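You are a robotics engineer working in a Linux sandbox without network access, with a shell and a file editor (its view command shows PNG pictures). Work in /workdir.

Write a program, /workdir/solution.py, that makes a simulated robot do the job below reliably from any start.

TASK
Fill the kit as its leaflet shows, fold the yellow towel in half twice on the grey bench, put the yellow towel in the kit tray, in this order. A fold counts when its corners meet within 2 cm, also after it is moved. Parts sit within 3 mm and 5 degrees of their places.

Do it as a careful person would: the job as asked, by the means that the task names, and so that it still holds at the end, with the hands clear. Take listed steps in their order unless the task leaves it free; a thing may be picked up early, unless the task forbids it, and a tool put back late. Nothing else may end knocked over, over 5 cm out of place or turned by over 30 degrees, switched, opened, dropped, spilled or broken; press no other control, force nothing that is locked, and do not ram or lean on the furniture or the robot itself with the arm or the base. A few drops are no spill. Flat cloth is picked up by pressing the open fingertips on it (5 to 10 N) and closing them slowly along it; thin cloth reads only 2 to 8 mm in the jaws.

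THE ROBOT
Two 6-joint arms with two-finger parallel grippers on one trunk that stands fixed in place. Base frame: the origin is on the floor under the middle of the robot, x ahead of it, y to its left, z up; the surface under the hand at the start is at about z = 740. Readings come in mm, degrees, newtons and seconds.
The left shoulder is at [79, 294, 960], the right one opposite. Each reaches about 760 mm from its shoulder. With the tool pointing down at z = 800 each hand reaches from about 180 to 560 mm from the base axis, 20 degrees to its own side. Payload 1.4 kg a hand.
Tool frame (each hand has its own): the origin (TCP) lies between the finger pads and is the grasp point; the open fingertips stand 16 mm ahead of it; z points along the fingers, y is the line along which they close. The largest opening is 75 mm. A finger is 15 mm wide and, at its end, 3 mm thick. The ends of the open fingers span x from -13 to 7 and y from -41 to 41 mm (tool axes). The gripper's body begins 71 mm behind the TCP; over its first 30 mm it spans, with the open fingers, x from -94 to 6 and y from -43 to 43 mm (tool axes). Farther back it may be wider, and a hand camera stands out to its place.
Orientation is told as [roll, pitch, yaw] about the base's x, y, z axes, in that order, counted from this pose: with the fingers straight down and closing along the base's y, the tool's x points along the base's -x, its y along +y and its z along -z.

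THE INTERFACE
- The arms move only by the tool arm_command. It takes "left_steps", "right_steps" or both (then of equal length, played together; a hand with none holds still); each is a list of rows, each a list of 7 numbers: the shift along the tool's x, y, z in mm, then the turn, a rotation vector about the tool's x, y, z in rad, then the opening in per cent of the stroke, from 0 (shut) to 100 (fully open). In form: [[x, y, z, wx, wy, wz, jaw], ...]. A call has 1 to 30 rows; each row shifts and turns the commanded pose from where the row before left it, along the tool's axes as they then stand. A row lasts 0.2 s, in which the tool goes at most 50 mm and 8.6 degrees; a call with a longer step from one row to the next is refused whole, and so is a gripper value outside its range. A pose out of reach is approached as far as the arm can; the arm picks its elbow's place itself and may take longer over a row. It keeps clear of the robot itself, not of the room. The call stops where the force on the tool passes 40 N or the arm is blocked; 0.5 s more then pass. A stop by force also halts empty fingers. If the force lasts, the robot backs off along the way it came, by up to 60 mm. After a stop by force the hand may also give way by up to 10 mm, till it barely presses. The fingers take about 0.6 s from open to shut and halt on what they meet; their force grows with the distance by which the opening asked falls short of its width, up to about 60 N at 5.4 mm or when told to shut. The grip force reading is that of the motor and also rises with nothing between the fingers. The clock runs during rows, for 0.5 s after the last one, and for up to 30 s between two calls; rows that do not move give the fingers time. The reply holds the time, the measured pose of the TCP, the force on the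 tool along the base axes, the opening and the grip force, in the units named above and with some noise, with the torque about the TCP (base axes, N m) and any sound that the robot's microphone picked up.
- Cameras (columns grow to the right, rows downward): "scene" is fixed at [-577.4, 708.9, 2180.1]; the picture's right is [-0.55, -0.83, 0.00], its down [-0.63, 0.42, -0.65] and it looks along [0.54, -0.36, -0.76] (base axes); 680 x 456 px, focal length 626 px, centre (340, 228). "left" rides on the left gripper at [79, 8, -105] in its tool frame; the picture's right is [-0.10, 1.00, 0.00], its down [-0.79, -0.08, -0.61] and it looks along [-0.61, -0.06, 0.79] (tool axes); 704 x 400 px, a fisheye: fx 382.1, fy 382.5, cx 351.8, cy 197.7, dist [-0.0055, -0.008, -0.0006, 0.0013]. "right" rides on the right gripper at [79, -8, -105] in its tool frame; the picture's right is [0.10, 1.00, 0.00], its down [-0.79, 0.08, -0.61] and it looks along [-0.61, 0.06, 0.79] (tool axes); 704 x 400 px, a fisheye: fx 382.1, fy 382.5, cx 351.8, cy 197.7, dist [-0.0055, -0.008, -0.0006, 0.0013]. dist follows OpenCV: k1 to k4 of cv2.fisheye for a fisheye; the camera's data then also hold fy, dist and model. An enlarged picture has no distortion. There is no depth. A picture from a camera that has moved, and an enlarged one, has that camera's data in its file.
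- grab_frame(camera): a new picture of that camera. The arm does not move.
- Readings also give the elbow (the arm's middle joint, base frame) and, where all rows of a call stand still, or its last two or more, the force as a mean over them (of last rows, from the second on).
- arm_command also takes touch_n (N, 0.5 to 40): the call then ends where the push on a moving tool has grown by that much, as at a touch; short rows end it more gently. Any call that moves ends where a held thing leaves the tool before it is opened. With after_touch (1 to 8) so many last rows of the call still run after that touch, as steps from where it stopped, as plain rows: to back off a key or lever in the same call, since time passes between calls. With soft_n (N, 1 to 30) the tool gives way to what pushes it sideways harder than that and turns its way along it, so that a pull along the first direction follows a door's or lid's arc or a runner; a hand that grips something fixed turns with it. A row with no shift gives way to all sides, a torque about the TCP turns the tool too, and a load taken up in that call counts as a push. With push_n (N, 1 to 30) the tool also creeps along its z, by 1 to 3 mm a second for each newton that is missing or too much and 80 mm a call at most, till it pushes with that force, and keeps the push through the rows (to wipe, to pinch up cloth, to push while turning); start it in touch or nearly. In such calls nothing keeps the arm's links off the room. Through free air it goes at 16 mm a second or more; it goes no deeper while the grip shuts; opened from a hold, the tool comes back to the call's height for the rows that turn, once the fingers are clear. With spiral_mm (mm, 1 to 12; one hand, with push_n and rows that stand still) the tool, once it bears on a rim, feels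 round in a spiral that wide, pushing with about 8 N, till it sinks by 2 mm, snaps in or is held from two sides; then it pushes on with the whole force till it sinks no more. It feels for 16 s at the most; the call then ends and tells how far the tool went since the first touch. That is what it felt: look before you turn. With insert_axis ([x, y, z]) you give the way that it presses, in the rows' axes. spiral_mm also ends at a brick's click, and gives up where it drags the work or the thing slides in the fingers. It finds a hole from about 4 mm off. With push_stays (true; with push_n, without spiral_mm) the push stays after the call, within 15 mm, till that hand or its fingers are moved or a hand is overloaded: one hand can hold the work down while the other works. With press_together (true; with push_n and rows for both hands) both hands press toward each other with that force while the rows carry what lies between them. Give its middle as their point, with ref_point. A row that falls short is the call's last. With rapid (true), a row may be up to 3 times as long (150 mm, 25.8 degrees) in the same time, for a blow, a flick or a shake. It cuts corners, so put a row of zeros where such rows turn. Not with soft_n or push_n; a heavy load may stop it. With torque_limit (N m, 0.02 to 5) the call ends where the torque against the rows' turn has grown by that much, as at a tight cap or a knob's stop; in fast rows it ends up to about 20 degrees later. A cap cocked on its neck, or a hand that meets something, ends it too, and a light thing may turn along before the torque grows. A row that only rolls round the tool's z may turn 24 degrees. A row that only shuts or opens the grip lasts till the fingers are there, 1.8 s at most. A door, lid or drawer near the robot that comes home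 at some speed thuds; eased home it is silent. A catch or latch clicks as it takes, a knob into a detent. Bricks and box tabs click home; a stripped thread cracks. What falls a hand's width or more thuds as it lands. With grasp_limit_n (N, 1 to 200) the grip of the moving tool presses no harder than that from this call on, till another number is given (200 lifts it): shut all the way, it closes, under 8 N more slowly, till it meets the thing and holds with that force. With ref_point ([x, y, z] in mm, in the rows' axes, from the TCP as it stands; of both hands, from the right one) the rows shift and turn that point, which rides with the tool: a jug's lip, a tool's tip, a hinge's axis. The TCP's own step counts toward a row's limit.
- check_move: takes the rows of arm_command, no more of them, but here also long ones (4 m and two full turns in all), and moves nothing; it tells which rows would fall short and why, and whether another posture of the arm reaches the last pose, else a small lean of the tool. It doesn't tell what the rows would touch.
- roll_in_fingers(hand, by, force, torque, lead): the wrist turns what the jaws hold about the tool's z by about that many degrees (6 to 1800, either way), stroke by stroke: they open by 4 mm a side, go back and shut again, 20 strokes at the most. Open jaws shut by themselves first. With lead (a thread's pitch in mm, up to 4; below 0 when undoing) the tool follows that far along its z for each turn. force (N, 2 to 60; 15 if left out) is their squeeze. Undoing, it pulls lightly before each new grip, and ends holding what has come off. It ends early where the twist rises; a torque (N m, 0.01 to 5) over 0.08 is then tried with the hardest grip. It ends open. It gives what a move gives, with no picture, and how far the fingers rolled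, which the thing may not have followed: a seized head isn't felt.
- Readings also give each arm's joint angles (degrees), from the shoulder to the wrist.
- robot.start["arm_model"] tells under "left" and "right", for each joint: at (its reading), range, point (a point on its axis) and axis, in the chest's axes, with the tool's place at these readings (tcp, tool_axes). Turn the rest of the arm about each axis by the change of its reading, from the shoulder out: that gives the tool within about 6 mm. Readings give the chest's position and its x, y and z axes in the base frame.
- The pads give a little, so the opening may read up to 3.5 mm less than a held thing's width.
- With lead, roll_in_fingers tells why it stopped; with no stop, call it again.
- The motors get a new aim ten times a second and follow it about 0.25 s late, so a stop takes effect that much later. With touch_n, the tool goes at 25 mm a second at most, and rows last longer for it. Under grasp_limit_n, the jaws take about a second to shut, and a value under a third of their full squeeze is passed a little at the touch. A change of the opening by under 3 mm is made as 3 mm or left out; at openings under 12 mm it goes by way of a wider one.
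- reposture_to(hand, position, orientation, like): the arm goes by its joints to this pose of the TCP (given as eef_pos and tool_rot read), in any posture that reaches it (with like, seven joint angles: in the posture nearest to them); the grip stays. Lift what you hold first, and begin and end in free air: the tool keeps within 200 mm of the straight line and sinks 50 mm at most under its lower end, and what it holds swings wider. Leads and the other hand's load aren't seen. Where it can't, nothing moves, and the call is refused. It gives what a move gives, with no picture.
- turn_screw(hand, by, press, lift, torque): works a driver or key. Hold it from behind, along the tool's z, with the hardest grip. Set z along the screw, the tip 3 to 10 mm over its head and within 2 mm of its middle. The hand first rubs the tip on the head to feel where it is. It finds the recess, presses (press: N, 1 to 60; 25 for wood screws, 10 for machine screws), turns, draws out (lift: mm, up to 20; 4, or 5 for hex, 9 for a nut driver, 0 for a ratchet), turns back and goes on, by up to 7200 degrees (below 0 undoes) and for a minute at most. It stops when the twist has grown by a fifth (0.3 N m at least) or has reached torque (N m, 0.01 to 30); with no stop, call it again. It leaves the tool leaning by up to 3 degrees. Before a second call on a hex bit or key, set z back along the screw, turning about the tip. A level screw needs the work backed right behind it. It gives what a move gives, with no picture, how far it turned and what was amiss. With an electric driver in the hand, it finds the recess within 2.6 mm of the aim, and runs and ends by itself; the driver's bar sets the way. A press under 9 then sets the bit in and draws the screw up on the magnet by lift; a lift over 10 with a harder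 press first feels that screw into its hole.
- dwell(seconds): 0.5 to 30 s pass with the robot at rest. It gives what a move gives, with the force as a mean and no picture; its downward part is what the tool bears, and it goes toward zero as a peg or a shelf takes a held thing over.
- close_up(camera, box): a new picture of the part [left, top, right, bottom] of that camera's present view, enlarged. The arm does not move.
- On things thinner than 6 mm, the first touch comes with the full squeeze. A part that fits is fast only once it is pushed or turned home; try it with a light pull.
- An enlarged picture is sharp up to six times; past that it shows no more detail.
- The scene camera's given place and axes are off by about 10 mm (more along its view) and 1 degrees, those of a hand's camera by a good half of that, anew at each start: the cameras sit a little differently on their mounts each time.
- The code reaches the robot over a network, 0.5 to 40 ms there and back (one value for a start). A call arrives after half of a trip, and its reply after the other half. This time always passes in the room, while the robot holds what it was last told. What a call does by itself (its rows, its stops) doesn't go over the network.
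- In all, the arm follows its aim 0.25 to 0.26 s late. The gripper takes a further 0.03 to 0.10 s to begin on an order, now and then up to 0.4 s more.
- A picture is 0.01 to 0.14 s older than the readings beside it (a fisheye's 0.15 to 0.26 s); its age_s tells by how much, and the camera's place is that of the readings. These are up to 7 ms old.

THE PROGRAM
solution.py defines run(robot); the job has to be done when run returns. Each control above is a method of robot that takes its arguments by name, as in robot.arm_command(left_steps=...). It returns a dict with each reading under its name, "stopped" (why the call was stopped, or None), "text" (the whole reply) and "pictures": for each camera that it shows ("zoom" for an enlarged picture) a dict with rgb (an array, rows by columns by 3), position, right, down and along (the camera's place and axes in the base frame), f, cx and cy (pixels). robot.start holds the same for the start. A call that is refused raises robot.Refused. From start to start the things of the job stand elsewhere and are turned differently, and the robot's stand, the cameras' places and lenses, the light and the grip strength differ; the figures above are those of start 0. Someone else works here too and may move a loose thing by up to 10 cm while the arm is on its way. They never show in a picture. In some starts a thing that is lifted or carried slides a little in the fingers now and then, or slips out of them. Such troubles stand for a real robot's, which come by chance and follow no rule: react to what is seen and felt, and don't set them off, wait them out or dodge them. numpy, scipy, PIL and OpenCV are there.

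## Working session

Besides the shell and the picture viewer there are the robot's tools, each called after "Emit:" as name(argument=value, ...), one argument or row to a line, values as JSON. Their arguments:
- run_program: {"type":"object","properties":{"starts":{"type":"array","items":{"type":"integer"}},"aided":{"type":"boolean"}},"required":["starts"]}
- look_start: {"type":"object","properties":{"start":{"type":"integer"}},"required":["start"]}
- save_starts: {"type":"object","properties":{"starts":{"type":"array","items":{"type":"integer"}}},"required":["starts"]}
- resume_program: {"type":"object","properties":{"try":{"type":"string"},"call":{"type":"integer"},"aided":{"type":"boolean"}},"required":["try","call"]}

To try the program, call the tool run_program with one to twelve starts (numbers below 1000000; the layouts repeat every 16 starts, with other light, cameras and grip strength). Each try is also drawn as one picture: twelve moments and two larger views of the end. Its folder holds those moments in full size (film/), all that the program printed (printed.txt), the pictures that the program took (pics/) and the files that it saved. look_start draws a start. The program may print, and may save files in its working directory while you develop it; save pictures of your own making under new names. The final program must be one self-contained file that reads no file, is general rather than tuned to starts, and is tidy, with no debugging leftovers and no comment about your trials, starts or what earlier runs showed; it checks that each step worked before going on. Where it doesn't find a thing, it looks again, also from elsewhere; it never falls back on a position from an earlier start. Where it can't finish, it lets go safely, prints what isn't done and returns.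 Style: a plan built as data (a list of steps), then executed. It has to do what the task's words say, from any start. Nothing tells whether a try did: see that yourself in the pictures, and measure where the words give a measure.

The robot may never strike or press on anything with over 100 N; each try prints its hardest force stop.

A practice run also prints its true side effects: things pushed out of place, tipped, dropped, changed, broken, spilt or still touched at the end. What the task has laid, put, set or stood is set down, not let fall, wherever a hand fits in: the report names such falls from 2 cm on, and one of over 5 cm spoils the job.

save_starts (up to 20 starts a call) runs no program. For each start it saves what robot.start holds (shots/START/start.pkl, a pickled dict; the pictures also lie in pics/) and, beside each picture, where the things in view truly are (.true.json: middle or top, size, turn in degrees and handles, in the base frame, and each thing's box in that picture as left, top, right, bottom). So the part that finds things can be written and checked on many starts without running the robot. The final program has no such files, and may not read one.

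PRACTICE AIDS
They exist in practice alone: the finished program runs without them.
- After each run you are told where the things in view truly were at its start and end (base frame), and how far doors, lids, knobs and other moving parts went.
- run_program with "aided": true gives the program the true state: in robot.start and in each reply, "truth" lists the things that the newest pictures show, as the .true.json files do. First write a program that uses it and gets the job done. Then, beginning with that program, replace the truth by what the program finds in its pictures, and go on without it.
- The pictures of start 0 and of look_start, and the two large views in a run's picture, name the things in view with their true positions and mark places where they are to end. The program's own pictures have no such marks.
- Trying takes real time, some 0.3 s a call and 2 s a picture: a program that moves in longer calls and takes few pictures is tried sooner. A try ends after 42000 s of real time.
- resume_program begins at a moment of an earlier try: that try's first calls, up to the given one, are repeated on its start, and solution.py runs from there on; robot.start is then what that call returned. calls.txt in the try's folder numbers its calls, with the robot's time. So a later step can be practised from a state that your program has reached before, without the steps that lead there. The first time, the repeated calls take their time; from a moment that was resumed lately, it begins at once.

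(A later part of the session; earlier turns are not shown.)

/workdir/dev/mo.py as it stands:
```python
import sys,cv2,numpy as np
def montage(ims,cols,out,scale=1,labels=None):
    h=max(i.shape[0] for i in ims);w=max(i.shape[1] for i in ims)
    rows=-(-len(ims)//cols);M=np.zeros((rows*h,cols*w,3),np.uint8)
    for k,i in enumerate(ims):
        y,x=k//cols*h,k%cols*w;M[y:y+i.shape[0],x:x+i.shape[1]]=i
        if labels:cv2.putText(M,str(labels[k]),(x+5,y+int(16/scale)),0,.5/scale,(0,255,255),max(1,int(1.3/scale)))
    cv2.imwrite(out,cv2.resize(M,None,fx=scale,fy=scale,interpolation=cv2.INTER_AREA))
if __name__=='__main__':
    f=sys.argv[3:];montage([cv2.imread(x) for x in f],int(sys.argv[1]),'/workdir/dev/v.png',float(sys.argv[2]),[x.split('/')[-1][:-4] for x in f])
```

```bash
cd /workdir; cat src/b_tray.py src/c_cell.py
```

```text
# ---------------------------------------------------------------- the tray

TRAY_HALF = np.array([166.0, 114.0])
TRAY_RIM, TRAY_FLOOR, TRAY_WALL = 26.0, 5.0, 6.0
FOAM_TOP, FOAM_END = 17.0, -58.0
FOAM_MIDDLE, FOAM_HALF = np.array([-109.0, 0.0, FOAM_TOP]), np.array([51.0, 108.0])
BAY_MIDDLE = np.array([54.0, 0.0, TRAY_FLOOR])
PART_HEIGHT = 40.0
HALF_WIDTH = {"jar": 17.0, "stamp": 14.0}
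POCKET_PLAY = 1.0
POCKETS = ([("jar", np.array([-85.0, y])) for y in (64, 0, -64)]
           + [("stamp", np.array([-136.0, y])) for y in (78, 26, -26, -78)])


def section(kind, count=20):
    """Points round a jar's or a stamp's section of half width 1, with their outward normals."""
    if kind == "jar":
        points = toward(np.arange(count) * 360 / count)
        return points, points
    normals = np.repeat(toward(np.arange(4) * 90), count // 4, 0)
    return normals + np.tile(np.linspace(-0.75, 0.75, count // 4), 4)[:, None] * left_of(normals), normals


def straight_edge(first, last, z, bright_side):
    count = int(length(np.subtract(last, first)) / 6)
    return np.c_[raised(np.linspace(first, last, count), z), np.tile(raised(bright_side), (count, 1))]


def tray_edges(eye, taken):
    """The tray's edges that `eye` sees past the parts in the pockets `taken`.

    Each row holds a point and the direction of the edge's brighter side.
    """
    (x, y), (inner_x, inner_y) = TRAY_HALF, TRAY_HALF - TRAY_WALL
    lines = [([-inner_x, 4 - inner_y], [-inner_x, inner_y - 4], [-1, 0]),
             ([FOAM_END, 4 - inner_y], [FOAM_END, inner_y - 4], [1, 0])]
    if inner_x - eye[0] > eye[2] / 4:
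        lines.append(([inner_x, 6 - inner_y], [inner_x, inner_y - 6], [1, 0]))
    for side in (-1, 1):
        lines += [([4 - x, side * y], [x - 4, side * y], [0, -side]),
                  ([side * x, 4 - y], [side * x, y - 4], [-side, 0]),
                  ([4 - inner_x, side * inner_y], [FOAM_END - 4, side * inner_y], [0, side])]
        if inner_y - side * eye[1] > eye[2] / 4:
            lines.append(([FOAM_END + 15, side * inner_y], [inner_x - 8, side * inner_y], [0, side]))
    edges = [straight_edge(first, last, TRAY_RIM, bright) for first, last, bright in lines]
    for kind, middle in POCKETS:
        half = HALF_WIDTH[kind] + POCKET_PLAY
        shape, normals = section(kind)
        points = middle + half * shape
        for z, other in ((FOAM_TOP, TRAY_FLOOR), (TRAY_FLOOR, FOAM_TOP)):
            slope = (eye[:2] - points) / (eye[2] - z)
            past = np.linalg.norm(points + slope * (other - z) - middle, 2 if kind == "jar" else np.inf, axis=1)
            rim = points + slope * (TRAY_RIM - z)
            seen = (past < half - 0.3) & (abs(rim - FOAM_MIDDLE[:2]) < FOAM_HALF - 2).all(1)
            edges.append(np.c_[raised(points, z), raised(-normals)][seen])
    edges = np.vstack(edges)
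    for middle, z in itertools.product(taken, np.linspace(FOAM_TOP, TRAY_FLOOR + PART_HEIGHT, 3)):
        sight = eye - edges[:, :3]
        edges = edges[length(edges[:, :2] + sight[:, :2] * (z - edges[:, 2:3]) / sight[:, 2:] - middle) > 22]
    return edges


def edge_normals(view, frame, edges):
    """Pixels of the edge points and the direction across each edge in the picture."""
    points, sides = edges[:, :3], edges[:, 3:6]
    along = edges[:, 6:9] if edges.shape[1] > 6 else np.cross(sides, UP)
    pixels, ahead, aside = (view.project(apply(frame, points + 0.5 * step)) for step in (0, along, sides))
    across = unit(left_of(ahead - pixels))
    return pixels, across * np.sign(np.sum(across * (aside - pixels), 1))[:, None]


def seek_edges(image, clear, pixels, across, reach):
    """Offset of the strongest rise near each pixel (of the strongest change, in a colour image)."""
    offsets = np.arange(-reach - 1, reach + 1.01, 0.5)
    places = pixels[:, None] + offsets[:, None] * across[:, None]
    values = sample(image, places)
    rise, offsets = values[:, 2:] - values[:, :-2], offsets[1:-1]
    rise = length(rise) if rise.ndim == 3 else rise
    peak = np.argmax((rise * np.exp(-0.5 * (offsets / reach) ** 2))[:, 1:-1], 1) + 1
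    strength = rise[np.arange(len(peak)), peak]
    weights = np.clip(rise - 0.4 * strength[:, None], 0, None) * (abs(offsets - offsets[peak, None]) < 2.1)
    visible = sample(clear, places).min(1) > 0.99
    return weights @ offsets / (weights.sum(1) + 1e-9), visible & (strength > 5), visible


def fit_edges(view, image, frame, model, reaches, freedom, close=0.8):
    """Move `frame` till the model's edges lie on those of the image.

    `freedom` tells how far each shift and turn of the frame may be expected to go. Returns the
    frame, the number of edge points that fit within `close` pixels and their share of those in view.
    """
    guess, change = frame, np.zeros(6)
    stiffness = np.diag(0.1 / np.maximum(freedom, 1e-4) ** 2)
    for reach in reaches:
        edges = model(apply(inverse(frame), view.eye))
        pixels, across = edge_normals(view, frame, edges)
        offsets, found, visible = seek_edges(image, view.clear, pixels, across, reach)
        if found.sum() < 12:
            return guess, 0, 0.0
        points, across, aims = edges[found, :3], across[found], (pixels + across * offsets[:, None])[found]
        for _ in range(3):
            trials = [guess @ twist(change + step) for step in np.vstack([np.zeros(6), 0.01 * np.eye(6)])]
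            misses = np.sum((aims - view.project(apply_each(np.array(trials), points))) * across, -1)
            slopes, miss = (misses[0] - misses[1:]) / 0.01, misses[0]
            weighted = slopes / (1 + (4 * miss / reach) ** 2)
            change += np.linalg.solve(weighted @ slopes.T + stiffness, weighted @ miss - stiffness @ change)
        frame = guess @ twist(change)
    fitting = int(np.sum(abs(miss) < close))
    return frame, fitting, fitting / visible.sum()


def brightness(rgb):
    return cv2.GaussianBlur(rgb[..., :2].mean(-1).astype(np.float32), (0, 0), 0.7)


def track_tray(view, guess, reaches, taken=(), freedom=(30, 30, 30, 6, 6, 6)):
    """The tray's pose in this picture, or None if it isn't near the guess."""
    frame, fitting, share = fit_edges(view, brightness(view.rgb), guess, lambda eye: tray_edges(eye, taken),
                                      reaches, freedom)
    view.dbg = (fitting, round(share, 2))
    return frame if fitting > 90 and share > 0.62 or fitting > 45 and share > 0.85 else None


def tray_template(yaw, step, taken):
    """The dark foam with its pale rim and pockets, from above."""
    points = grid([-140, -140], [140, 140], step) @ yawed(yaw)[:2, :2] + FOAM_MIDDLE[:2]
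    off = abs(points - FOAM_MIDDLE[:2]) - FOAM_HALF
    inside, pale = off.max(-1) < TRAY_WALL, off.max(-1) > 0
    for kind, middle in POCKETS:
        pale |= length(points - middle) < HALF_WIDTH[kind]
    for middle in taken:
        inside &= length(points - middle) > 22
    template = inside * (pale - pale[inside].mean())
    return template.astype(np.float32), inside.astype(np.float32)


def search_tray(view, taken=(), step=5.0):
    """The tray's pose from anywhere in this picture, or None."""
    points = raised(grid(view.eye[:2] - 550, view.eye[:2] + 550, step), FOAM_TOP)
    colours, seen = view.colours(points)
    if not seen.any():
        return None
    plan = brightness(np.where(seen[..., None], colours, np.median(colours[seen])))
    matches = []
    for yaw in range(0, 360, 6):
        template, inside = tray_template(yaw, step, taken)
        mean, square = (cv2.filter2D(plan ** power, -1, inside / inside.sum()) for power in (1, 2))
        score = cv2.filter2D(plan, -1, template) / np.sqrt(np.maximum(square - mean ** 2, 0) + 200)
        best = np.unravel_index(np.argmax(score), score.shape)
        matches.append((score[best], pose(points[best], yawed(yaw)) @ pose(-FOAM_MIDDLE)))
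    matches.sort(key=lambda match: -match[0])
    for (_, guess), first in itertools.product(matches[:5], (8, 16)):
        frame = track_tray(view, guess, (first, first, 8, 6, 4, 3, 2, 2), taken)
        if frame is not None:
            return frame
    return None


# ---------------------------------------------------------------- the workplace

BENCH = np.array([[-200.0, -440.0], [420.0, 800.0]])
LEAFLET_LEAN, LEAFLET_HEIGHT = 30.0, 275.0


class Workplace(Rig):
    """The robot together with what it knows of the bench."""

    def __init__(self, robot):
        super().__init__(robot)
        self.tray = np.eye(4)
        self.leaflet = None
        self.orders = []
        self.parts = {}
        self.filled = set()
        self.towel = None
        self.towel_size = None
        self.towel_trailing = 0.0
        self.hangings = 0
        self.towel_area = raised(grid([-170, 170], [150, 550], 30)).reshape(-1, 3)
        self.random = np.random.default_rng(0)

    @property
    def taken(self):
        return [order.place for order in self.filled]

    @property
    def facing(self):
        return heading(self.right.stand[:3, 0])

    def expect_towel(self, frame, low, high):
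        self.towel_trailing = heading(frame[:3, 0])
        self.towel_area = apply(frame, raised(grid(low, high, 30))).reshape(-1, 3)

    def leaflet_room(self, points):
        """Distance of points from the leaflet; till it is found, from all the space behind the tray."""
        if self.leaflet is None:
            return TRAY_HALF[0] + 0.25 * points[..., 2] - points[..., 0]
        foot, half_width = self.leaflet
        x, y, z = np.moveaxis(apply(inverse(foot), points), -1, 0)
        lean = np.radians(LEAFLET_LEAN)
        return outside(z * np.sin(lean) - x * np.cos(lean), abs(y) - half_width, z - LEAFLET_HEIGHT)

    def tray_room(self, points):
        x, y, z = np.moveaxis(apply(inverse(self.tray), points), -1, 0)
        beyond = outside(abs(x) - TRAY_HALF[0], abs(y) - TRAY_HALF[1])
        walls = np.minimum(abs(beyond + TRAY_WALL / 2), abs(x - FOAM_END - TRAY_WALL / 2)) - TRAY_WALL / 2
        return np.min([outside(beyond, z - TRAY_FLOOR), outside(beyond, x - FOAM_END, z - FOAM_TOP),
                       outside(np.maximum(beyond, walls), z - TRAY_RIM)], 0)

    def drawn_in(self, arm, bearing, z=200.0):
        return pose(raised(arm.shoulder[:2] + 300 * toward(bearing), z), hand_axes(bearing))

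    def route(self, arm, goal, floor):
        """A way to the pose through free air above `floor`, with the hand drawn in if need be."""
        first, last = (at_height(tool, max(tool[2, 3], floor)) for tool in (arm.tool, goal))
        bearings = [arm.bearing(tool[:3, 3]) for tool in (first, last)]
        near, far = (self.drawn_in(arm, bearing, floor + 20) for bearing in bearings)
        high = [self.drawn_in(arm, bearing) for bearing in bearings]
        routes, other = [], self.other(arm)
        for detour in ([], [near], [far], high[:1], high[1:], high):
            path = arm.joint_path([first, *detour, last])
            path[:, 2, 3] = np.maximum(path[:, 2, 3], floor)
            room = np.min([self.leaflet_room(apply_each(path, arm.outline(arm.width))).min(1) - 45,
                           arm.body_room(path) - 5, arms_apart((arm, path), (other, other.tool[None]))[:, 0] - 25], 0)
            routes.append((np.maximum(-room, 0).max() + 4 * len(routes), [first, *path, goal]))
        return min(routes, key=lambda route: route[0])[1]

    def swing(self, arm, goal, floor=110.0):
        """Go to a pose through free air; returns whether the hand got there."""
        for extra in (0, 0, 50):
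            self.move({arm: self.route(arm, goal, floor + extra)}, rest=2)
            if gap(arm.tool, goal)[0] < 14:
                return True
            log('RESYNC', gap(arm.tool, goal))
            arm.forget_command()
        return False

    def reach(self, arm, goal, floor=110.0):
        if not self.swing(arm, goal, floor):
            raise Failure(f"the {arm.hand} hand did not get where it was sent")

    def outward(self, arm, tool, distance):
        """The pose shifted to the arm's own side."""
        return shifted(tool, distance * unit(arm.shoulder - self.other(arm).shoulder))

    def parking(self, arm):
        return self.drawn_in(arm, self.facing + (65 if arm is self.left else -65), 220)

    def is_parked(self, arm):
        return gap(arm.tool, self.parking(arm))[0] < 40

    def park(self, arm):
        """Fold the arm away to its own side."""
        if not self.is_parked(arm):
            self.reach(arm, self.parking(arm))

    def lookouts(self, arm, count=30000):
        """A random choice of tool poses in free air from which the camera can look round."""
        bearing = np.radians(self.random.uniform(-110, 110, count))
        reach, z = self.random.uniform(170, 620, count), self.random.uniform(110, 400, count)
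        places = np.c_[arm.pivot[:2] + reach[:, None] * toward(np.degrees(bearing)), BENCH_HEIGHT + z]
        wrists = self.random.uniform([-65, -45, -110], [20, 45, 110], (count, 3))
        axes = turn(bearing[:, None] * UP) @ Rotation.from_euler("YXZ", wrists, degrees=True).as_matrix()
        tools = arm.stand @ pose(places, axes @ FINGERS_DOWN)
        tools = tools[arm.slack(tools) > 5]
        points = apply_each(tools, arm.outline(arm.width))
        free = (points[..., 2] > 90) & (self.leaflet_room(points) > 45)
        tools, other = tools[free.all(1) & (arm.body_room(tools) > 35)], self.other(arm)
        return tools[arms_apart((arm, tools), (other, other.tool[None]))[:, 0] > 50]

    @staticmethod
    def in_sight(arm, tools, points, border=12):
        """For each tool pose, which of the points its camera would have in plain view."""
        lens = arm.lens
        lens.frame, lens.clear = arm.mount, np.ones_like(lens.clear)
        for hull in gripper_hulls(arm.width):
            lens.hide(hull, border + 8)
        pixels = lens.pixels(apply_each(inverse(tools @ arm.mount), points))
        inside = ((pixels > border) & (pixels < lens.size - border)).all(-1)
        columns, rows = np.moveaxis(np.clip(pixels, 0, lens.size - 1).astype(int), -1, 0)
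        return inside & (lens.clear[rows, columns] > 0)

    def face(self, arm, points, border=20, within=400, normal=UP, steepness=0.7):
        """Take the camera to where it sees most of the points well; returns which it sees."""
        tools = self.lookouts(arm)
        sight = (tools @ arm.mount)[:, None, :3, 3] - points
        squareness = unit(sight) @ normal
        seen = self.in_sight(arm, tools, points, border) & (length(sight) < within) & (squareness > steepness)
        effort = length(arm.angles_for(tools) - arm.angles_for(arm.tool))
        best = np.argmax((seen * (1 + squareness)).mean(1) - 0.02 * effort)
        if seen[best].any():
            self.swing(arm, tools[best])
            self.call("dwell", seconds=0.5)
        return seen[best]

    def survey(self, arm, points, most, **wishes):
        """Pictures that between them show the points."""
        for _ in range(most):
            seen = self.face(arm, points, **wishes)
            if seen.any():
                yield self.look(arm)
            if seen.all() or not seen.any():
                return
            points = points[~seen]


def find_tray(work):
    """Look round for the tray, and found the bench frame on it."""
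    work.set_jaws({arm: 0 for arm in work.arms})
    work.park(work.left)
    arm = work.right
    for reach, bearing in itertools.product((260, 350), (30, -10, 55, -45)):
        place = raised(arm.shoulder[:2] + reach * toward(bearing), 230)
        work.move({arm: arm.joint_path([arm.tool, pose(place, hand_axes(bearing - 25))])}, rest=2)
        view = work.look(arm)
        tray = search_tray(view)
        if tray is not None:
            arm.calibrate([(view.read_frame, inverse(tray) @ view.frame)])
            work.left.rough_stand = arm.rough_stand
            work.left.set_errors(work.left.errors)
            return
    raise Failure("the kit tray is nowhere to be seen")


def foam_marks(work):
    return apply(work.tray, raised(grid([-160, -108], [-52, 108], 27), FOAM_TOP)).reshape(-1, 3)


def calibrate_arm(work, hand, wanted=10):
    """Learn the arm's errors by looking at the tray from many postures."""
    arm, other = work.arms if hand == "left" else work.arms[::-1]
    work.park(other)
    marks = foam_marks(work)
    sightings, visited = [], [arm.angles_for(arm.tool)]
    for _ in range(3 * wanted):
        tools = work.lookouts(arm)
        sight = (tools @ arm.mount)[:, :3, 3] - marks.mean(0)
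        tools = tools[(length(sight) < 400) & (unit(sight)[:, 2] > 0.7)]
        tools = tools[np.argsort(-work.in_sight(arm, tools, marks, 20).mean(1), kind="stable")[:60]]
        angles = arm.angles_for(tools)
        novelty = length((angles[:, None] - visited) * [2, 1, 1, 1, 1.5, 0.7]).min(1)
        visited.append(angles[np.argmax(novelty)])
        work.swing(arm, tools[np.argmax(novelty)])
        view = work.look(arm)
        tray = track_tray(view, work.tray, (14, 9, 6, 4, 3, 2, 2)) if sightings else None
        tray = search_tray(view) if tray is None else tray
        if tray is None:
            log('cal lost')
            continue
        sightings.append((view.read_frame, work.tray @ inverse(tray) @ view.frame))
        misfit = arm.calibrate(sightings)
        if misfit.max() > 4:
            log('cal pop', hand, len(sightings), misfit.round(1))
            sightings.pop(int(np.argmax(misfit)))
            arm.calibrate(sightings)
        if len(sightings) == wanted:
            log('cal', hand, misfit.round(1))
            arm.calibrated = True
            return
    raise Failure(f"the {hand} arm could not be calibrated on the tray")


def refind_tray(work, arm):
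    """Look where the tray stands now."""
    for shift in ([0, 0, 0], [0, -90, 0], [0, 90, 0], [90, 0, 0]):
        work.face(arm, foam_marks(work) + shift, border=50, within=450)
        view = work.look(arm)
        tray = track_tray(view, work.tray, (12, 8, 5, 3, 2, 2), work.taken)
        tray = search_tray(view, work.taken) if tray is None else tray
        if tray is not None:
            log('refind', tray[:3, 3], heading(tray[:3, 0]))
            work.tray = levelled(tray)
            return
    raise Failure("the kit tray was lost from sight")
```

```bash
cd /workdir; cat dev/dbg.py; cat sm.py; cat fl.sh; grep -nE "log\(|say\(|full\(|show\(|mark\(|closeups|\.tag|dbg|VIEWS|SETTLE|\bo = \[|o\.append" src/[a-f]*.py
```

```text
import pickle, time
np.set_printoptions(precision=1,suppress=True,linewidth=200)
_T0=time.time()
def log(*a):
    import re
    t=' '.join(map(str,a));t=re.sub(r'np\.\w+|array|, dtype=\w+|[()]','',t);t=re.sub(r'(\.\d\d)\d+',r'\1',t);t=re.sub(r' +',' ',t).replace('[ ','[').replace(' ]',']')
    with open('out.txt','a') as f:print(f'{getattr(Rig,"n",0)}:',t,file=f)
_call=Rig.call;Rig.n=0;SETTLE=[];Rig.truth={};VIEWS=[]
def _dcall(self,control,**k):
    r=_call(self,control,**k);Rig.n+=1;self.last=r
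    for t in r.get('truth') or []:
        if 'centre' in t:Rig.truth[t['name']]=t
    if r.get('stopped') and 'touch' not in str(r['stopped']):log('STOP',r['stopped'])
    if 'out of reach' in r.get('text',''):log('REACH',[l[:11]+l[56:190] for l in r['text'].split('\n') if 'out of reach' in l],*([[np.degrees(a.angles_for(a.aim)).round() for a in self.arms],arms_apart(*[(a,a.aim[None]) for a in self.arms])] if 'other arm' in r['text'] else []))
    return r
Rig.call=_dcall
_look=Rig.look
def _dlook(self,arm,at=None):
    v=_look(self,arm,at);d=dict(v.__dict__);d['clear']=(v.clear>0);VIEWS.append(dict(view=d,n=Rig.n,hand=arm.hand,tool=arm.tool,width=arm.width,truth=dict(Rig.truth),T0=getattr(Rig,'T0',None),tag=getattr(self,'tag','')));return v
Rig.look=_dlook
def save_state(w,f='state.pkl'):
    pickle.dump(dict(arms=[(a.rough_stand,a.errors) for a in w.arms],truth=Rig.truth,extra={k:v for k,v in w.__dict__.items() if k in('tray','leaflet','bench')}),open(f,'wb'))
def save_views():
    for v in VIEWS:
        d=v['view'];d['rgb']=cv2.imencode('.jpg',d['rgb'],[cv2.IMWRITE_JPEG_QUALITY,97,cv2.IMWRITE_JPEG_SAMPLING_FACTOR,cv2.IMWRITE_JPEG_SAMPLING_FACTOR_444])[1];d['clear']=cv2.imencode('.png',np.uint8(d['clear']))[1]
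    pickle.dump(VIEWS,open('views.pkl','wb'))
def load_state(w,S):
    for a,(r,e) in zip(w.arms,S['arms']):a.rough_stand=r;a.set_errors(e);a.calibrated=True
    w.__dict__.update(S['extra']);Rig.truth.update(S['truth'])
def TT():
    t=Rig.truth['kit tray'];return inverse(pose([*t['centre'][:2],740],yawed(t['yaw']+90)))
import traceback
def guarded(f):
    def run(robot):
        try:f(robot)
        except Failure as e:log('FAILURE',e)
        except Exception:open('out.txt','a').write(traceback.format_exc()[-900:])
        finally:save_views();log('real time',round(time.time()-_T0))
    return run

import os,hashlib
def startup(robot):
    w=Workplace(robot);key=hashlib.md5(robot.start['pictures']['scene']['rgb'][::40,::40].tobytes()[:0]+repr((robot.start['pictures']['scene']['position'],robot.start['left_eef_pos'])).encode()).hexdigest()[:8];f=f'/workdir/dev/cal/{key}.pkl'
    if os.path.exists(f):
        load_state(w,pickle.load(open(f,'rb')));w.set_jaws({a:0 for a in w.arms});w.park(w.left)
    else:
        find_tray(w)
        for h in HANDS:calibrate_arm(w,h)
        save_state(w,f)
    return w
def C():return apply(Rig.T0,Rig.truth['yellow towel']['own_corners']).round().astype(int) if 'yellow towel' in Rig.truth else np.zeros(0)
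def CC():
    c=C()
    if not len(c):return ''
    if np.ptp(c[:,:2],axis=0).max()<60:
        return f'{c[0].tolist()} {(c[1:]-c[0]).tolist()} SPREAD {length(c[:,None]-c).max():.0f}'.replace(', ',',')
    return str(c.tolist()).replace(', ',',')
SNAP={}
def snap(w,a,r=50):
    w.tag='end';w.look(a,apply(a.tool,np.array(list(itertools.product((-r*.8,r*.8),(-r,r),(16,))))+[15,0,0]))
def peek(w,p=None,r=200):
    S=View(pickle.load(open(SCENE,'rb'))['pictures']['scene'])
    p=np.mean([apply(a.tool,[0,0,16]) for a in w.arms if not w.is_parked(a)],0) if p is None else p
    c=S.project(apply(inverse(w.right.stand),p));h=r*626/1800
    pic=w.call('close_up',camera='scene',box=[int(c[0]-1.4*h),int(c[1]-h),int(c[0]+1.4*h),int(c[1]+h)])['pictures']['zoom']
    v=View(pic);d=dict(v.__dict__);d['clear']=v.clear>0;VIEWS.append(dict(view=d,n=Rig.n,hand='scene',truth=dict(Rig.truth),T0=Rig.T0,tag='snap'))
SCENE='/workdir/shots/0/start.pkl'
def full(w,*arms):
    for a in arms:w.tag='snap';w.look(a)
def say(w,t,extra=None):
    log(t,*[f'{a.width}/{a.squeeze}N z{apply(a.tool,[0,0,16])[2]:.0f}' for a in w.arms],CC() if extra is None else [e.round() for e in extra.values()])
    if t in SNAP.get(Rig.k,''):peek(w)
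    if t.upper() in SNAP.get(Rig.k,''):full(w,*w.arms)
def show(w):
    s=w.towel;f,size,stray=s.rectangle()
    log('shape',round(s.share,2),f[:2,3].round(),round(heading(f[:3,0])),size.round(),round(stray),[round(c.bluntness) for c in s.quadrangle()] if stray<30 else '',CC())
def mark(w):checkpoint(w,Rig.k,'mark')
def _key(r):return '/workdir/dev/cp/%.1f_%.0f_%.0f.pkl'%(r['clock'],*[np.round(sum(r[h+'_eef_pos'])/5) for h in HANDS])
def checkpoint(w,k,name):
    r=w.call('dwell',seconds=.5);rb=w.robot;w.robot=None
    import io,sys
    S=dict(w=_plain(w),n=Rig.n,k=k,truth=Rig.truth,T0=getattr(Rig,'T0',None),pos=r['left_eef_pos']+r['right_eef_pos']);pickle.dump(S,open(_key(r),'wb'));pickle.dump(S,open(f'cp{Rig.n}.pkl','wb'));w.robot=rb;log('CP next',k,name,'t',r['clock'],round(time.time()-_T0))
def _plain(w):
    d=dict(w.__dict__);d.pop('last',0);d.pop('left');d.pop('right');d['arms']=[{**a.__dict__,'lens':{**a.lens.__dict__,'rgb':None,'clear':np.uint8(a.lens.clear)}} for a in w.arms]
    d['orders']=[o.__dict__ for o in w.orders];d['parts']={w.orders.index(o):p.__dict__ for o,p in w.parts.items()};d['filled']=[w.orders.index(o) for o in w.filled];d['towel']=w.towel and w.towel.__dict__;return d
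def _mk(c,d):o=c.__new__(c);o.__dict__.update(d);return o
def _work(d):
    w=_mk(Workplace,d);w.left,w.right=w.arms=[_mk(Arm,{**a,'lens':_mk(View,a['lens'])}) for a in d['arms']];w.orders=[_mk(Part,o) for o in d['orders']]
    w.parts={w.orders[i]:_mk(Part,p) for i,p in d['parts'].items()};w.filled={w.orders[i] for i in d['filled']};w.towel=d['towel'] and _mk(Shape,d['towel']);return w
def restore(robot):
    import glob
    r=robot.start
    if r['clock']==0:
        Rig.truth.update({t['name']:t for t in r.get('truth') or [] if 'centre' in t})
        w=startup(robot)
        if Rig.truth:Rig.T0=TT()
        return w,0
    L=[pickle.load(open(f,'rb')) for f in glob.glob('/workdir/dev/cp/*.pkl') if abs(float(f.split('/')[-1].split('_')[0])-r['clock'])<.35]
    S=min(L,key=lambda S:length(np.subtract(S['pos'],r['left_eef_pos']+r['right_eef_pos'])));w=_work(S['w']);w.robot=robot;[a.note(r) for a in w.arms];Rig.n=S['n'];Rig.truth.update(S['truth']);Rig.T0=S['T0'];return w,S['k']
def steps(robot,first=None,last=99,fails=99,snaps={},cap=1900):
    SNAP.update(snaps)
    w,k=restore(robot);k=max(k,3) if first is None else first;L=JOB+TIDYING;F=Counter()
    w.__dict__.setdefault('towel_area',raised(grid([-170,170],[150,550],30)).reshape(-1,3));w.__dict__.setdefault('towel_trailing',0);w.__dict__.setdefault('hangings',0);w.towel and w.towel.__dict__.setdefault('trailing',0);w.__dict__.setdefault('towel_size',np.array([320,335]))
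    while k<min(len(L),last):
        s=L[k];Rig.k=k
        try:s.action(w,*s.arguments);k+=1
        except (Failure,robot.Refused) as e:
            log('FAIL',s.task,e);let_go(w);F[s]+=1;k-=s.back
            if F[s]==s.tries or sum(v for q,v in F.items() if q.action not in(smooth_towel,spread_towel) and L.index(q)>8)>=fails:last=0
        checkpoint(w,k,s.action.__name__)
        if time.time()-_T0>cap and k<12:log('CAP');break
    return w

def rel(f):return str(apply(inverse(f),apply(Rig.T0,Rig.truth['yellow towel']['own_corners'])).round().astype(int).tolist()).replace(', ',',') if 'yellow towel' in Rig.truth else ''
def told(T):return T and [(a.hand[0],*[round(v) for v in Rotation.from_matrix(t[:3,:3]@FINGERS_DOWN).as_euler('ZXY',degrees=True)[[0,2,1]]*[1,-1,1]]) for a,t in T.items()]
def tips(w,f):return [apply(inverse(f)@a.tool,16*UP).round() for a in w.arms]
def closeups(w):
    f,size,_=w.towel.rectangle();w.tag='close';a=min(w.arms,key=w.is_parked)
    w.look(a,raised(np.r_[w.towel.points-25,w.towel.points+25,w.towel.points+[25,-25],w.towel.points-[25,-25]]));VIEWS[-1].update(outline=w.towel.points,k=Rig.k);w.tag=''
    if Rig.k in(16,19):
        q=w.towel.quadrangle()[1];p=raised(q.apex+18*toward(q.inward)+45*np.array([[1,1],[1,-1],[-1,1],[-1,-1]]),5)
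        w.face(a,p,within=330,normal=unit(np.r_[-toward(q.inward-30),.9]),steepness=.5);w.tag='slant';w.look(a,p);w.tag='';VIEWS[-1].update(outline=w.towel.points,k=Rig.k)
import sys,os,re
R=[r for r in sorted(os.listdir('/workdir/runs')) if re.search(sys.argv[1],r)]
for r in R:
    o=[];k=3
    for l in open(f'/workdir/runs/{r}/out.txt'):
        w=l.split()
        if 'CP next' in l:k=int(w[3])
        elif ' shape ' in l:
            m=re.search(r'\] -?\d+ \[(\S+?)\.? (\S+?)\.?\] (\d+)',l);s=f'{m[1]}x{m[2]}/{m[3]}'
            if k==10:o.append(w[2][1:] if w[2][0]=='0' else w[2])
            elif k==11:o.append('S'+s)
            else:
                e=re.search(r'SPREAD (\d+)',l);c=re.search(r'(\[\[.*\]\])$',l.strip())
                if c and not e:
                    import numpy as np
                    c=np.array(eval(c[1]));d=np.linalg.norm(c[:,None]-c,axis=-1)+np.eye(4)*999;e=[0,'%d,%d'%(d.min(),d.min(1).max())]
                if k not in(14,18):o.append({13:"F1",14:"R",16:"F2",19:"TRAY"}.get(k,str(k))+f'@{w[0][:-1]}({s} e{e[1] if e else ""})')
        elif w[1:2]==['trail']:o.append('T')
        elif w[1:2]==['pinch'] and re.search(r', 0\.[0-9]( |$)',l.strip()):o.append('x')
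        elif w[1:2]==['unfold']:o.append('U')
        elif w[1:2]==['taut']:o.append('H%d'%float(w[3]))
        elif 'FAIL' in l:o.append('<<'+w[0]+' '.join(w[-6:])+'>>')
        elif 'REACH' in l:o.append('R'+('b' if 'body' in l else 'a' if 'other arm' in l else ''))
        elif 'STOP' in l and 'left the tool' not in l:o.append('STOP@'+w[0])
        elif 'real time' in l:o.append('t'+w[-1])
        elif 'Error' in l:o.append(l.strip())
    print(r,' '.join(o))
#!/bin/bash
# fold logs of runs matching $1, from step $2 up to step $3
cd /workdir; for r in $(ls runs | grep -E "$1"); do echo "== $r"; awk -v a=${2:-11} -v b=${3:-19} '/CP next/{k=$4;next} (k>=a&&k<=b)||k==""' runs/$r/out.txt | grep -v -E " hold |seated|plan seats| take |refind|'jar'| down 1 |left the tool${4:+|$4}" | sed 's/\.\([] ,]\)/\1/g; s/ ,/,/g; s/, /,/g; s/lying end/LE/' | cut -c1-${5:-150}; done
src/a_base.py:120:    return np.concatenate([xy, np.full(xy.shape[:-1] + (1,), z)], -1)
src/a_base.py:470:            SETTLE.append(round(float(max(map(length, misses.values()))), 1))
src/b_tray.py:122:    view.dbg = (fitting, round(share, 2))
src/c_cell.py:78:            log('RESYNC', gap(arm.tool, goal))
src/c_cell.py:192:            log('cal lost')
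src/c_cell.py:197:            log('cal pop', hand, len(sightings), misfit.round(1))
src/c_cell.py:201:            log('cal', hand, misfit.round(1))
src/c_cell.py:215:            log('refind', tray[:3, 3], heading(tray[:3, 0]))
src/d_parts.py:95:    logarithm = np.log(image + 0.25)
src/d_parts.py:114:            part.dbg = (best[row, column], fitting, round(float(rough), 3))
src/d_parts.py:149:    return 100 * np.log(cv2.GaussianBlur(np.float32(view.rgb), (0, 0), blur) + 12)
src/d_parts.py:176:    view.dbg = (slides[np.argmax(scores)], round(float(scores.max()), 2), round(share, 2))
src/d_parts.py:177:    VIEWS[-1].update(fit=best @ place, kind=kind, guess=frame)
src/d_parts.py:247:    log('fallen', spot, least, None if best is None else (best.middle, best.frame[:3, 2]))
src/d_parts.py:255:        work.tag = 'fallen'
src/e_leaflet.py:18:        rise = np.log((white + 1.0) / (grey + 1.0)).min(-1)
src/e_leaflet.py:78:        log([(o.kind, round(heading(o.tint)), round(length(o.tint), 2)) for o in orders])
src/f_kit.py:20:    room = np.full(points.shape[:-1], 500.0)
src/f_kit.py:129:    work.tag = 'hover'
src/f_kit.py:134:        log('moved', distance, angle)
src/f_kit.py:137:    log('take', order.kind, round(heading(order.tint)), expected.place, noticed, view.dbg)
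src/f_kit.py:171:        VIEWS[-1].update(hold=hold, kind=order.kind)
src/f_kit.py:173:        d = view.dbg
src/f_kit.py:176:        log('  hold', *d, 'tray', view.dbg)
src/f_kit.py:192:    o = []
src/f_kit.py:198:        o.append(offset())
src/f_kit.py:202:            log('  down', len(o), *o, offset(), SETTLE[-2:])
src/f_kit.py:204:    log('  stuck', *o)
src/f_kit.py:214:        log('  seated', view.dbg, round(distance, 1), round(angle, 1), part.dbg)
src/f_kit.py:228:        work.tag = 'held'
src/f_kit.py:240:            work.tag = 'done'
src/f_kit.py:260:        work.tag = 'rest'
src/f_kit.py:281:        log('plan', destination.__name__, told({work.right: tool}))
src/f_kit.py:294:        work.tag = 'kit'
src/f_kit.py:297:        log('kit', len(doubtful))
```

```bash
cd /workdir; ./fl.sh '^158_start(1|6|7|10|11|12|14)$' 14 16 'touch|press|ridge' 190
```

```text
== 158_start1
346: F2 ['r',-1,15,0] [[80,-164,5],[77,-166,1],[74,165,1],[76,166,6]]
354: pinch 'r',4.1
362: shape 0.42 [-36 9] 1 [154 282] 14 [2,5,6,0] [[51,-123,5],[49,-125,1],[43,145,1],[44,145,7]]
370: pinch 'r',5.5
370: grip ['r',1,24,0] [4 -5 12] [[84,-133,5],[82,-135,1],[76,125,1],[77,126,7]]
372: lifted ['r',1,23,-2] [[574,176,201],[-2,1,182]] [[-6,-75,41],[9,-63,32],[14,-61,34],[22,-64,41]]
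374: bar [[535,305,201],[-1,1,168]] [[-15,-76,28],[2,-65,18],[11,-63,20],[18,-65,27]]
374: hung 0.0/39.6N z201 5.5/5.6N z168 [150,17,28] [[-10,17,-10],[-12,26,-8],[-10,33,-1]] SPREAD 34
375: laid 0.0/39.2N z201 5.1/10.2N z18 [148,-43,1] [[-10,15,0],[-12,12,2],[-13,11,8]] SPREAD 19
381: shape 0.14 [62 -73] 90 [88 162] 7 [-1,9,7,2] [148,-42,1] [[-10,14,0],[-12,12,2],[-13,10,8]] SPREAD 18
== 158_start10
387: F2 ['r',1,15,0] [[75,-168,4],[73,-163,2],[73,168,8],[75,165,8]]
395: pinch 'r',4.6
402: shape 0.42 [-59 166] 1 [159 276] 7 [5,4,6,4] [[27,38,5],[28,43,3],[19,298,8],[21,295,8]]
409: pinch 'r',7.4
410: wad 4.6
410: grip ['r',1,24,0] [10 -0 12] [[84,-129,5],[84,-124,4],[80,129,7],[81,127,8]]
412: lifted ['r',0,24,0] [[562,201,202],[0,-2,179]] [[-25,-63,35],[-16,-62,39],[9,-71,37],[12,-69,46]]
414: bar [[577,321,202],[-1,-1,163]] [[-28,-60,21],[-20,-61,25],[9,-68,22],[13,-62,29]]
414: hung 0.0/35.6N z202 4.6/29.6N z163 [124,119,21] [[1,8,4],[8,37,1],[2,41,8]] SPREAD 42
415: laid 0.0/36.2N z202 4.6/28.6N z17 [133,69,1] [[-7,16,0],[1,13,7],[-1,7,7]] SPREAD 17
421: shape 0.14 [55 40] 88 [98 156] 5 [9,4,6,6] [133,69,1] [[-7,16,0],[1,13,7],[-1,8,7]] SPREAD 17
== 158_start11
310: F2 ['r',1,15,0] [[80,158,15],[85,-156,5],[84,-158,1],[81,155,1]]
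318: pinch 'r',5.1
325: shape 0.43 [-97 62] 0 [168 264] 25 [4,3,2,4] [[-17,195,14],[-11,-69,5],[-12,-72,1],[-14,192,1]]
332: pinch 'r',4.8
332: grip ['r',0,36,0] [6 -2 13] [[79,118,14],[82,-123,4],[82,-125,1],[82,116,1]]
334: lifted ['r',0,35,-1] [[562,212,202],[-2,-0,170]] [[18,-67,39],[-30,-64,38],[-15,-73,34],[2,-71,37]]
336: bar [[580,373,202],[-1,2,155]] [[18,-65,24],[-37,-56,23],[-21,-67,18],[-1,-68,22]]
336: hung 0.0/37.2N z202 4.8/11.5N z155 [131,58,24] [[-10,-55,-1],[2,-39,-6],[3,-19,-2]] SPREAD 56
337: laid 0.0/36.7N z202 4.8/12.1N z15 [137,-36,15] [[-14,-31,-14],[7,-3,-14],[2,-2,-12]] SPREAD 37
343: shape 0.12 [58 -99] 90 [125 168] 3 [39,4,4,37] [138,-36,12] [[-15,-31,-11],[6,-3,-11],[1,-2,-9]] SPREAD 36
== 158_start12
401: F2 ['r',-1,15,0] [[78,-165,5],[78,-167,1],[74,162,5],[60,156,7]]
409: pinch 'r',7.0
416: shape 0.42 [-20 117] 0 [160 281] 12 [4,5,8,8] [[64,-15,6],[64,-17,1],[65,244,5],[51,242,7]]
423: pinch 'r',5.8
423: grip ['r',0,16,0] [5 -2 9] [[82,-131,6],[83,-133,1],[82,123,5],[69,122,7]]
425: lifted ['r',0,16,-1] [[562,188,204],[-1,-0,182]] [[-22,-69,47],[-4,-70,39],[12,-65,42],[16,-54,39]]
427: bar [[585,282,204],[-0,1,164]] [[-17,-68,27],[1,-68,20],[17,-62,23],[15,-52,20]]
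427: hung 0.0/35.8N z204 5.6/6.8N z164 [138,71,27] [[1,18,-7],[-5,34,-4],[-15,32,-7]] SPREAD 36
428: laid 0.0/35.9N z204 5.4/5.4N z17 [146,5,1] [[-7,17,6],[-7,14,7],[-23,19,8]] SPREAD 31
434: shape 0.14 [61 -17] 87 [87 160] 5 [4,7,6,-3] [146,5,1] [[-7,17,6],[-7,14,7],[-23,20,8]] SPREAD 32
== 158_start14
320: F2 ['r',0,15,0] [[81,-166,3],[78,-169,1],[74,163,1],[74,154,11]]
327: pinch 'r',3.9
334: shape 0.42 [-60 64] -1 [160 278] 14 [3,3,10,3] [[25,-65,3],[24,-70,1],[21,194,1],[20,185,11]]
341: pinch 'r',3.9
341: grip ['r',-1,24,0] [6 -1 11] [[85,-128,3],[85,-133,1],[78,127,1],[75,118,12]]
342: FAIL fold the towel again the fingers did not catch both layers
== 158_start6
299: F2 ['r',-1,15,0] [[81,-167,6],[79,-169,1],[76,163,1],[79,168,3]]
307: pinch 'r',5.9
314: shape 0.42 [-70 213] -1 [156 281] 6 [4,2,5,3] [[9,71,6],[8,69,1],[12,343,1],[13,347,3]]
322: pinch 'r',4.4
322: grip ['r',-1,24,0] [6 1 14] [[80,-130,6],[79,-132,1],[77,131,1],[78,135,3]]
324: lifted ['r',-1,24,0] [[557,218,207],[0,1,183]] [[-17,-72,43],[-6,-70,35],[0,-68,38],[5,-70,39]]
326: bar [[585,336,207],[1,1,171]] [[-14,-71,31],[-4,-68,23],[2,-67,26],[8,-68,27]]
326: hung 0.0/36.4N z207 4.4/10.6N z171 [136,174,31] [[-3,10,-8],[-4,16,-5],[-3,22,-4]] SPREAD 23
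327: laid 0.0/35.9N z207 4.4/10.8N z21 [138,84,1] [[-3,46,0],[-2,44,1],[-1,44,3]] SPREAD 46
333: shape 0.14 [60 81] 90 [99 156] 5 [8,5,7,7] [138,84,1] [[-3,46,0],[-2,44,1],[-1,44,3]] SPREAD 46
== 158_start7
310: F2 ['r',0,15,0] [[78,-164,4],[77,-169,1],[79,167,1],[79,167,3]]
318: pinch 'r',4.4
325: shape 0.42 [-93 7] 0 [159 282] 15 [5,5,7,4] [[-8,-123,4],[-8,-128,1],[-7,141,1],[-8,141,3]]
332: pinch 'r',4.6
332: grip ['r',0,40,0] [7 -3 11] [[83,-129,4],[83,-134,1],[82,128,1],[80,126,3]]
334: lifted ['r',0,40,-2] [[569,213,199],[0,-0,178]] [[-11,-71,42],[-2,-69,32],[5,-68,29],[13,-67,37]]
336: bar [[537,371,199],[1,2,165]] [[-15,-70,30],[-6,-67,20],[2,-66,17],[14,-65,25]]
336: hung 0.0/35.0N z199 4.6/10.0N z165 [137,19,30] [[-3,9,-10],[-4,17,-13],[-5,29,-5]] SPREAD 30
337: laid 0.0/35.1N z199 4.6/9.5N z20 [143,-55,1] [[-9,23,0],[-6,24,1],[-9,20,4]] SPREAD 25
343: shape 0.12 [57 -73] 91 [78 158] 3 [-1,3,5,-1] [143,-55,1] [[-9,23,0],[-6,25,1],[-9,20,4]] SPREAD 26
```

```bash
cd /workdir/dev; cat v6.py w5.py vt.py; cat ../ed
```

```text
import sys,os
exec(open('/workdir/dev/sol.py').read())
from mo import montage
# args: regex, from-step, to-step, cols, scale
ims=[];lab=[];a,b,cols=map(int,sys.argv[2:5])
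for r in sorted(os.listdir('/workdir/runs')):
    if not re.search(sys.argv[1],r):continue
    K=[(int(l.split(':')[0]),int(l.split()[3])) for l in open(f'../runs/{r}/out.txt') if 'CP next' in l]
    n0=max([n for n,k in K if k==a] or [0]);n1=min([n for n,k in K if n>n0 and not a<=k<=b] or [9999]);L=[l for l in views(r) if l['tag'] in('snap','close','slant') and n0-1<=l['n']<=n1]
    if len(sys.argv)>6:L=[L[i] for i in eval(sys.argv[6]) if -len(L)<=i<len(L)]
    for l in L[:cols]:
        im=l['view'].rgb[...,::-1];k=min(600/im.shape[1],400/im.shape[0]);im=cv2.resize(im,None,fx=k,fy=k,interpolation=cv2.INTER_AREA)[:400,:600];o=np.zeros((400,600,3),np.uint8);o[:im.shape[0],:im.shape[1]]=im;ims.append(o);lab.append(f"s{r[9:]} {l['n']}")
    while len(ims)%cols:ims.append(0*ims[0]);lab.append('')
montage(ims,cols,'v.png',float(sys.argv[5]),lab)
import sys,os
exec(open('sol.py').read())
from mo import montage
# rectified towel states: regex, cols, scale, [slice]
ims=[];lab=[];cols=int(sys.argv[2])
for r in sorted(os.listdir('../runs')):
    if not re.search(sys.argv[1],r):continue
    T=open(f'../runs/{r}/out.txt').read().split('\n');K=[(int(l.split(':')[0]),int(l.split()[3])) for l in T if 'CP next' in l]
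    w=cp(r,K[-1][0]);A=ahead(w,0,0);cells=apply(A,raised(grid([130,-230],[640,400],1.5),3.))[::-1,::-1];G=[];g=[]
    for v in views(r):
        if v['tag']=='towel':
            g.append(v)
            if 'shape' in v:
                k=[k for n,k in K if n<v['n']][-1]
                if k in eval(os.environ.get('K','(10,11)')):G.append((g,k))
                g=[]
    px=lambda p:np.int32((np.array([640,400])-apply(inverse(A),raised(p))[...,:2])[...,::-1]/1.5+.5)
    for g,k in G[eval('slice(%s)'%sys.argv[4]) if len(sys.argv)>4 else slice(None)]:
        im=np.zeros(cells.shape,np.uint8);l=g[-1]
        for v in g[::-1]:c,s=v['view'].colours(cells);im[s]=c[...,::-1][s]
        cv2.polylines(im,[px(l['shape'])],True,(255,0,0),1)
        if 'yellow towel' in l['truth']:
            for p in apply(l['T0'],l['truth']['yellow towel']['own_corners']):cv2.circle(im,tuple(px(p).tolist()),5,(0,200,0) if p[2]<2.5 else (255,0,255),2)
        for t in T:
            if t.startswith(f"{l['n']}: pair") or t.startswith(f"{l['n']+1}: pair"):
                for p in np.array(re.search(r'\[(.*?)\]',t)[1].split(),float).reshape(2,2):cv2.drawMarker(im,tuple(px(p).tolist()),(0,0,0),cv2.MARKER_CROSS,14,2)
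        ims.append(im);lab.append(f"s{r[9:]} {l['n']} k{k}")
    while len(ims)%cols:ims.append(0*ims[0]);lab.append('')
montage(ims,cols,'v.png',float(sys.argv[3]),lab)
import sys,os
exec(open('/workdir/dev/sol.py').read())
from mo import montage
runs=sorted(os.listdir('/workdir/runs'))
R=runs[-int(sys.argv[1]):] if sys.argv[1].isdigit() and len(sys.argv[1])<3 else [r for r in runs if re.search(sys.argv[1],r)]
ims=[];lab=[]
for r in R:
    for l in views(r):
        if l['tag'] in sys.argv[2].split(','):
            im=l['view'].rgb[...,::-1];k=min(704/im.shape[1],400/im.shape[0]);im=cv2.resize(im,None,fx=k,fy=k,interpolation=cv2.INTER_AREA)[:400,:704];o=np.zeros((400,704,3),np.uint8);o[:im.shape[0],:im.shape[1]]=im;ims.append(o);lab.append(f"{r[:3]}s{r[9:]} {l['n']}")
s=eval('slice(%s)'%sys.argv[5]) if len(sys.argv)>5 else slice(None)
montage(ims[s],min(len(ims[s]),int(sys.argv[3])),'v.png',float(sys.argv[4]),lab[s])
#!/bin/bash
cd /workdir/dev; (echo "from ed import F"; cat) | python3 -
```

```bash
cd /workdir/dev; python3 v6.py '^158_start(1|6|7|10|11|12)$' 16 16 2 0.75 && python3 - <<'E'
import cv2
im=cv2.imread('v.png');h=im.shape[0]//2
import numpy as np
cv2.imwrite('v.png',np.hstack([im[:h],im[h:2*h]]))
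E
```

```text
(no output)
```

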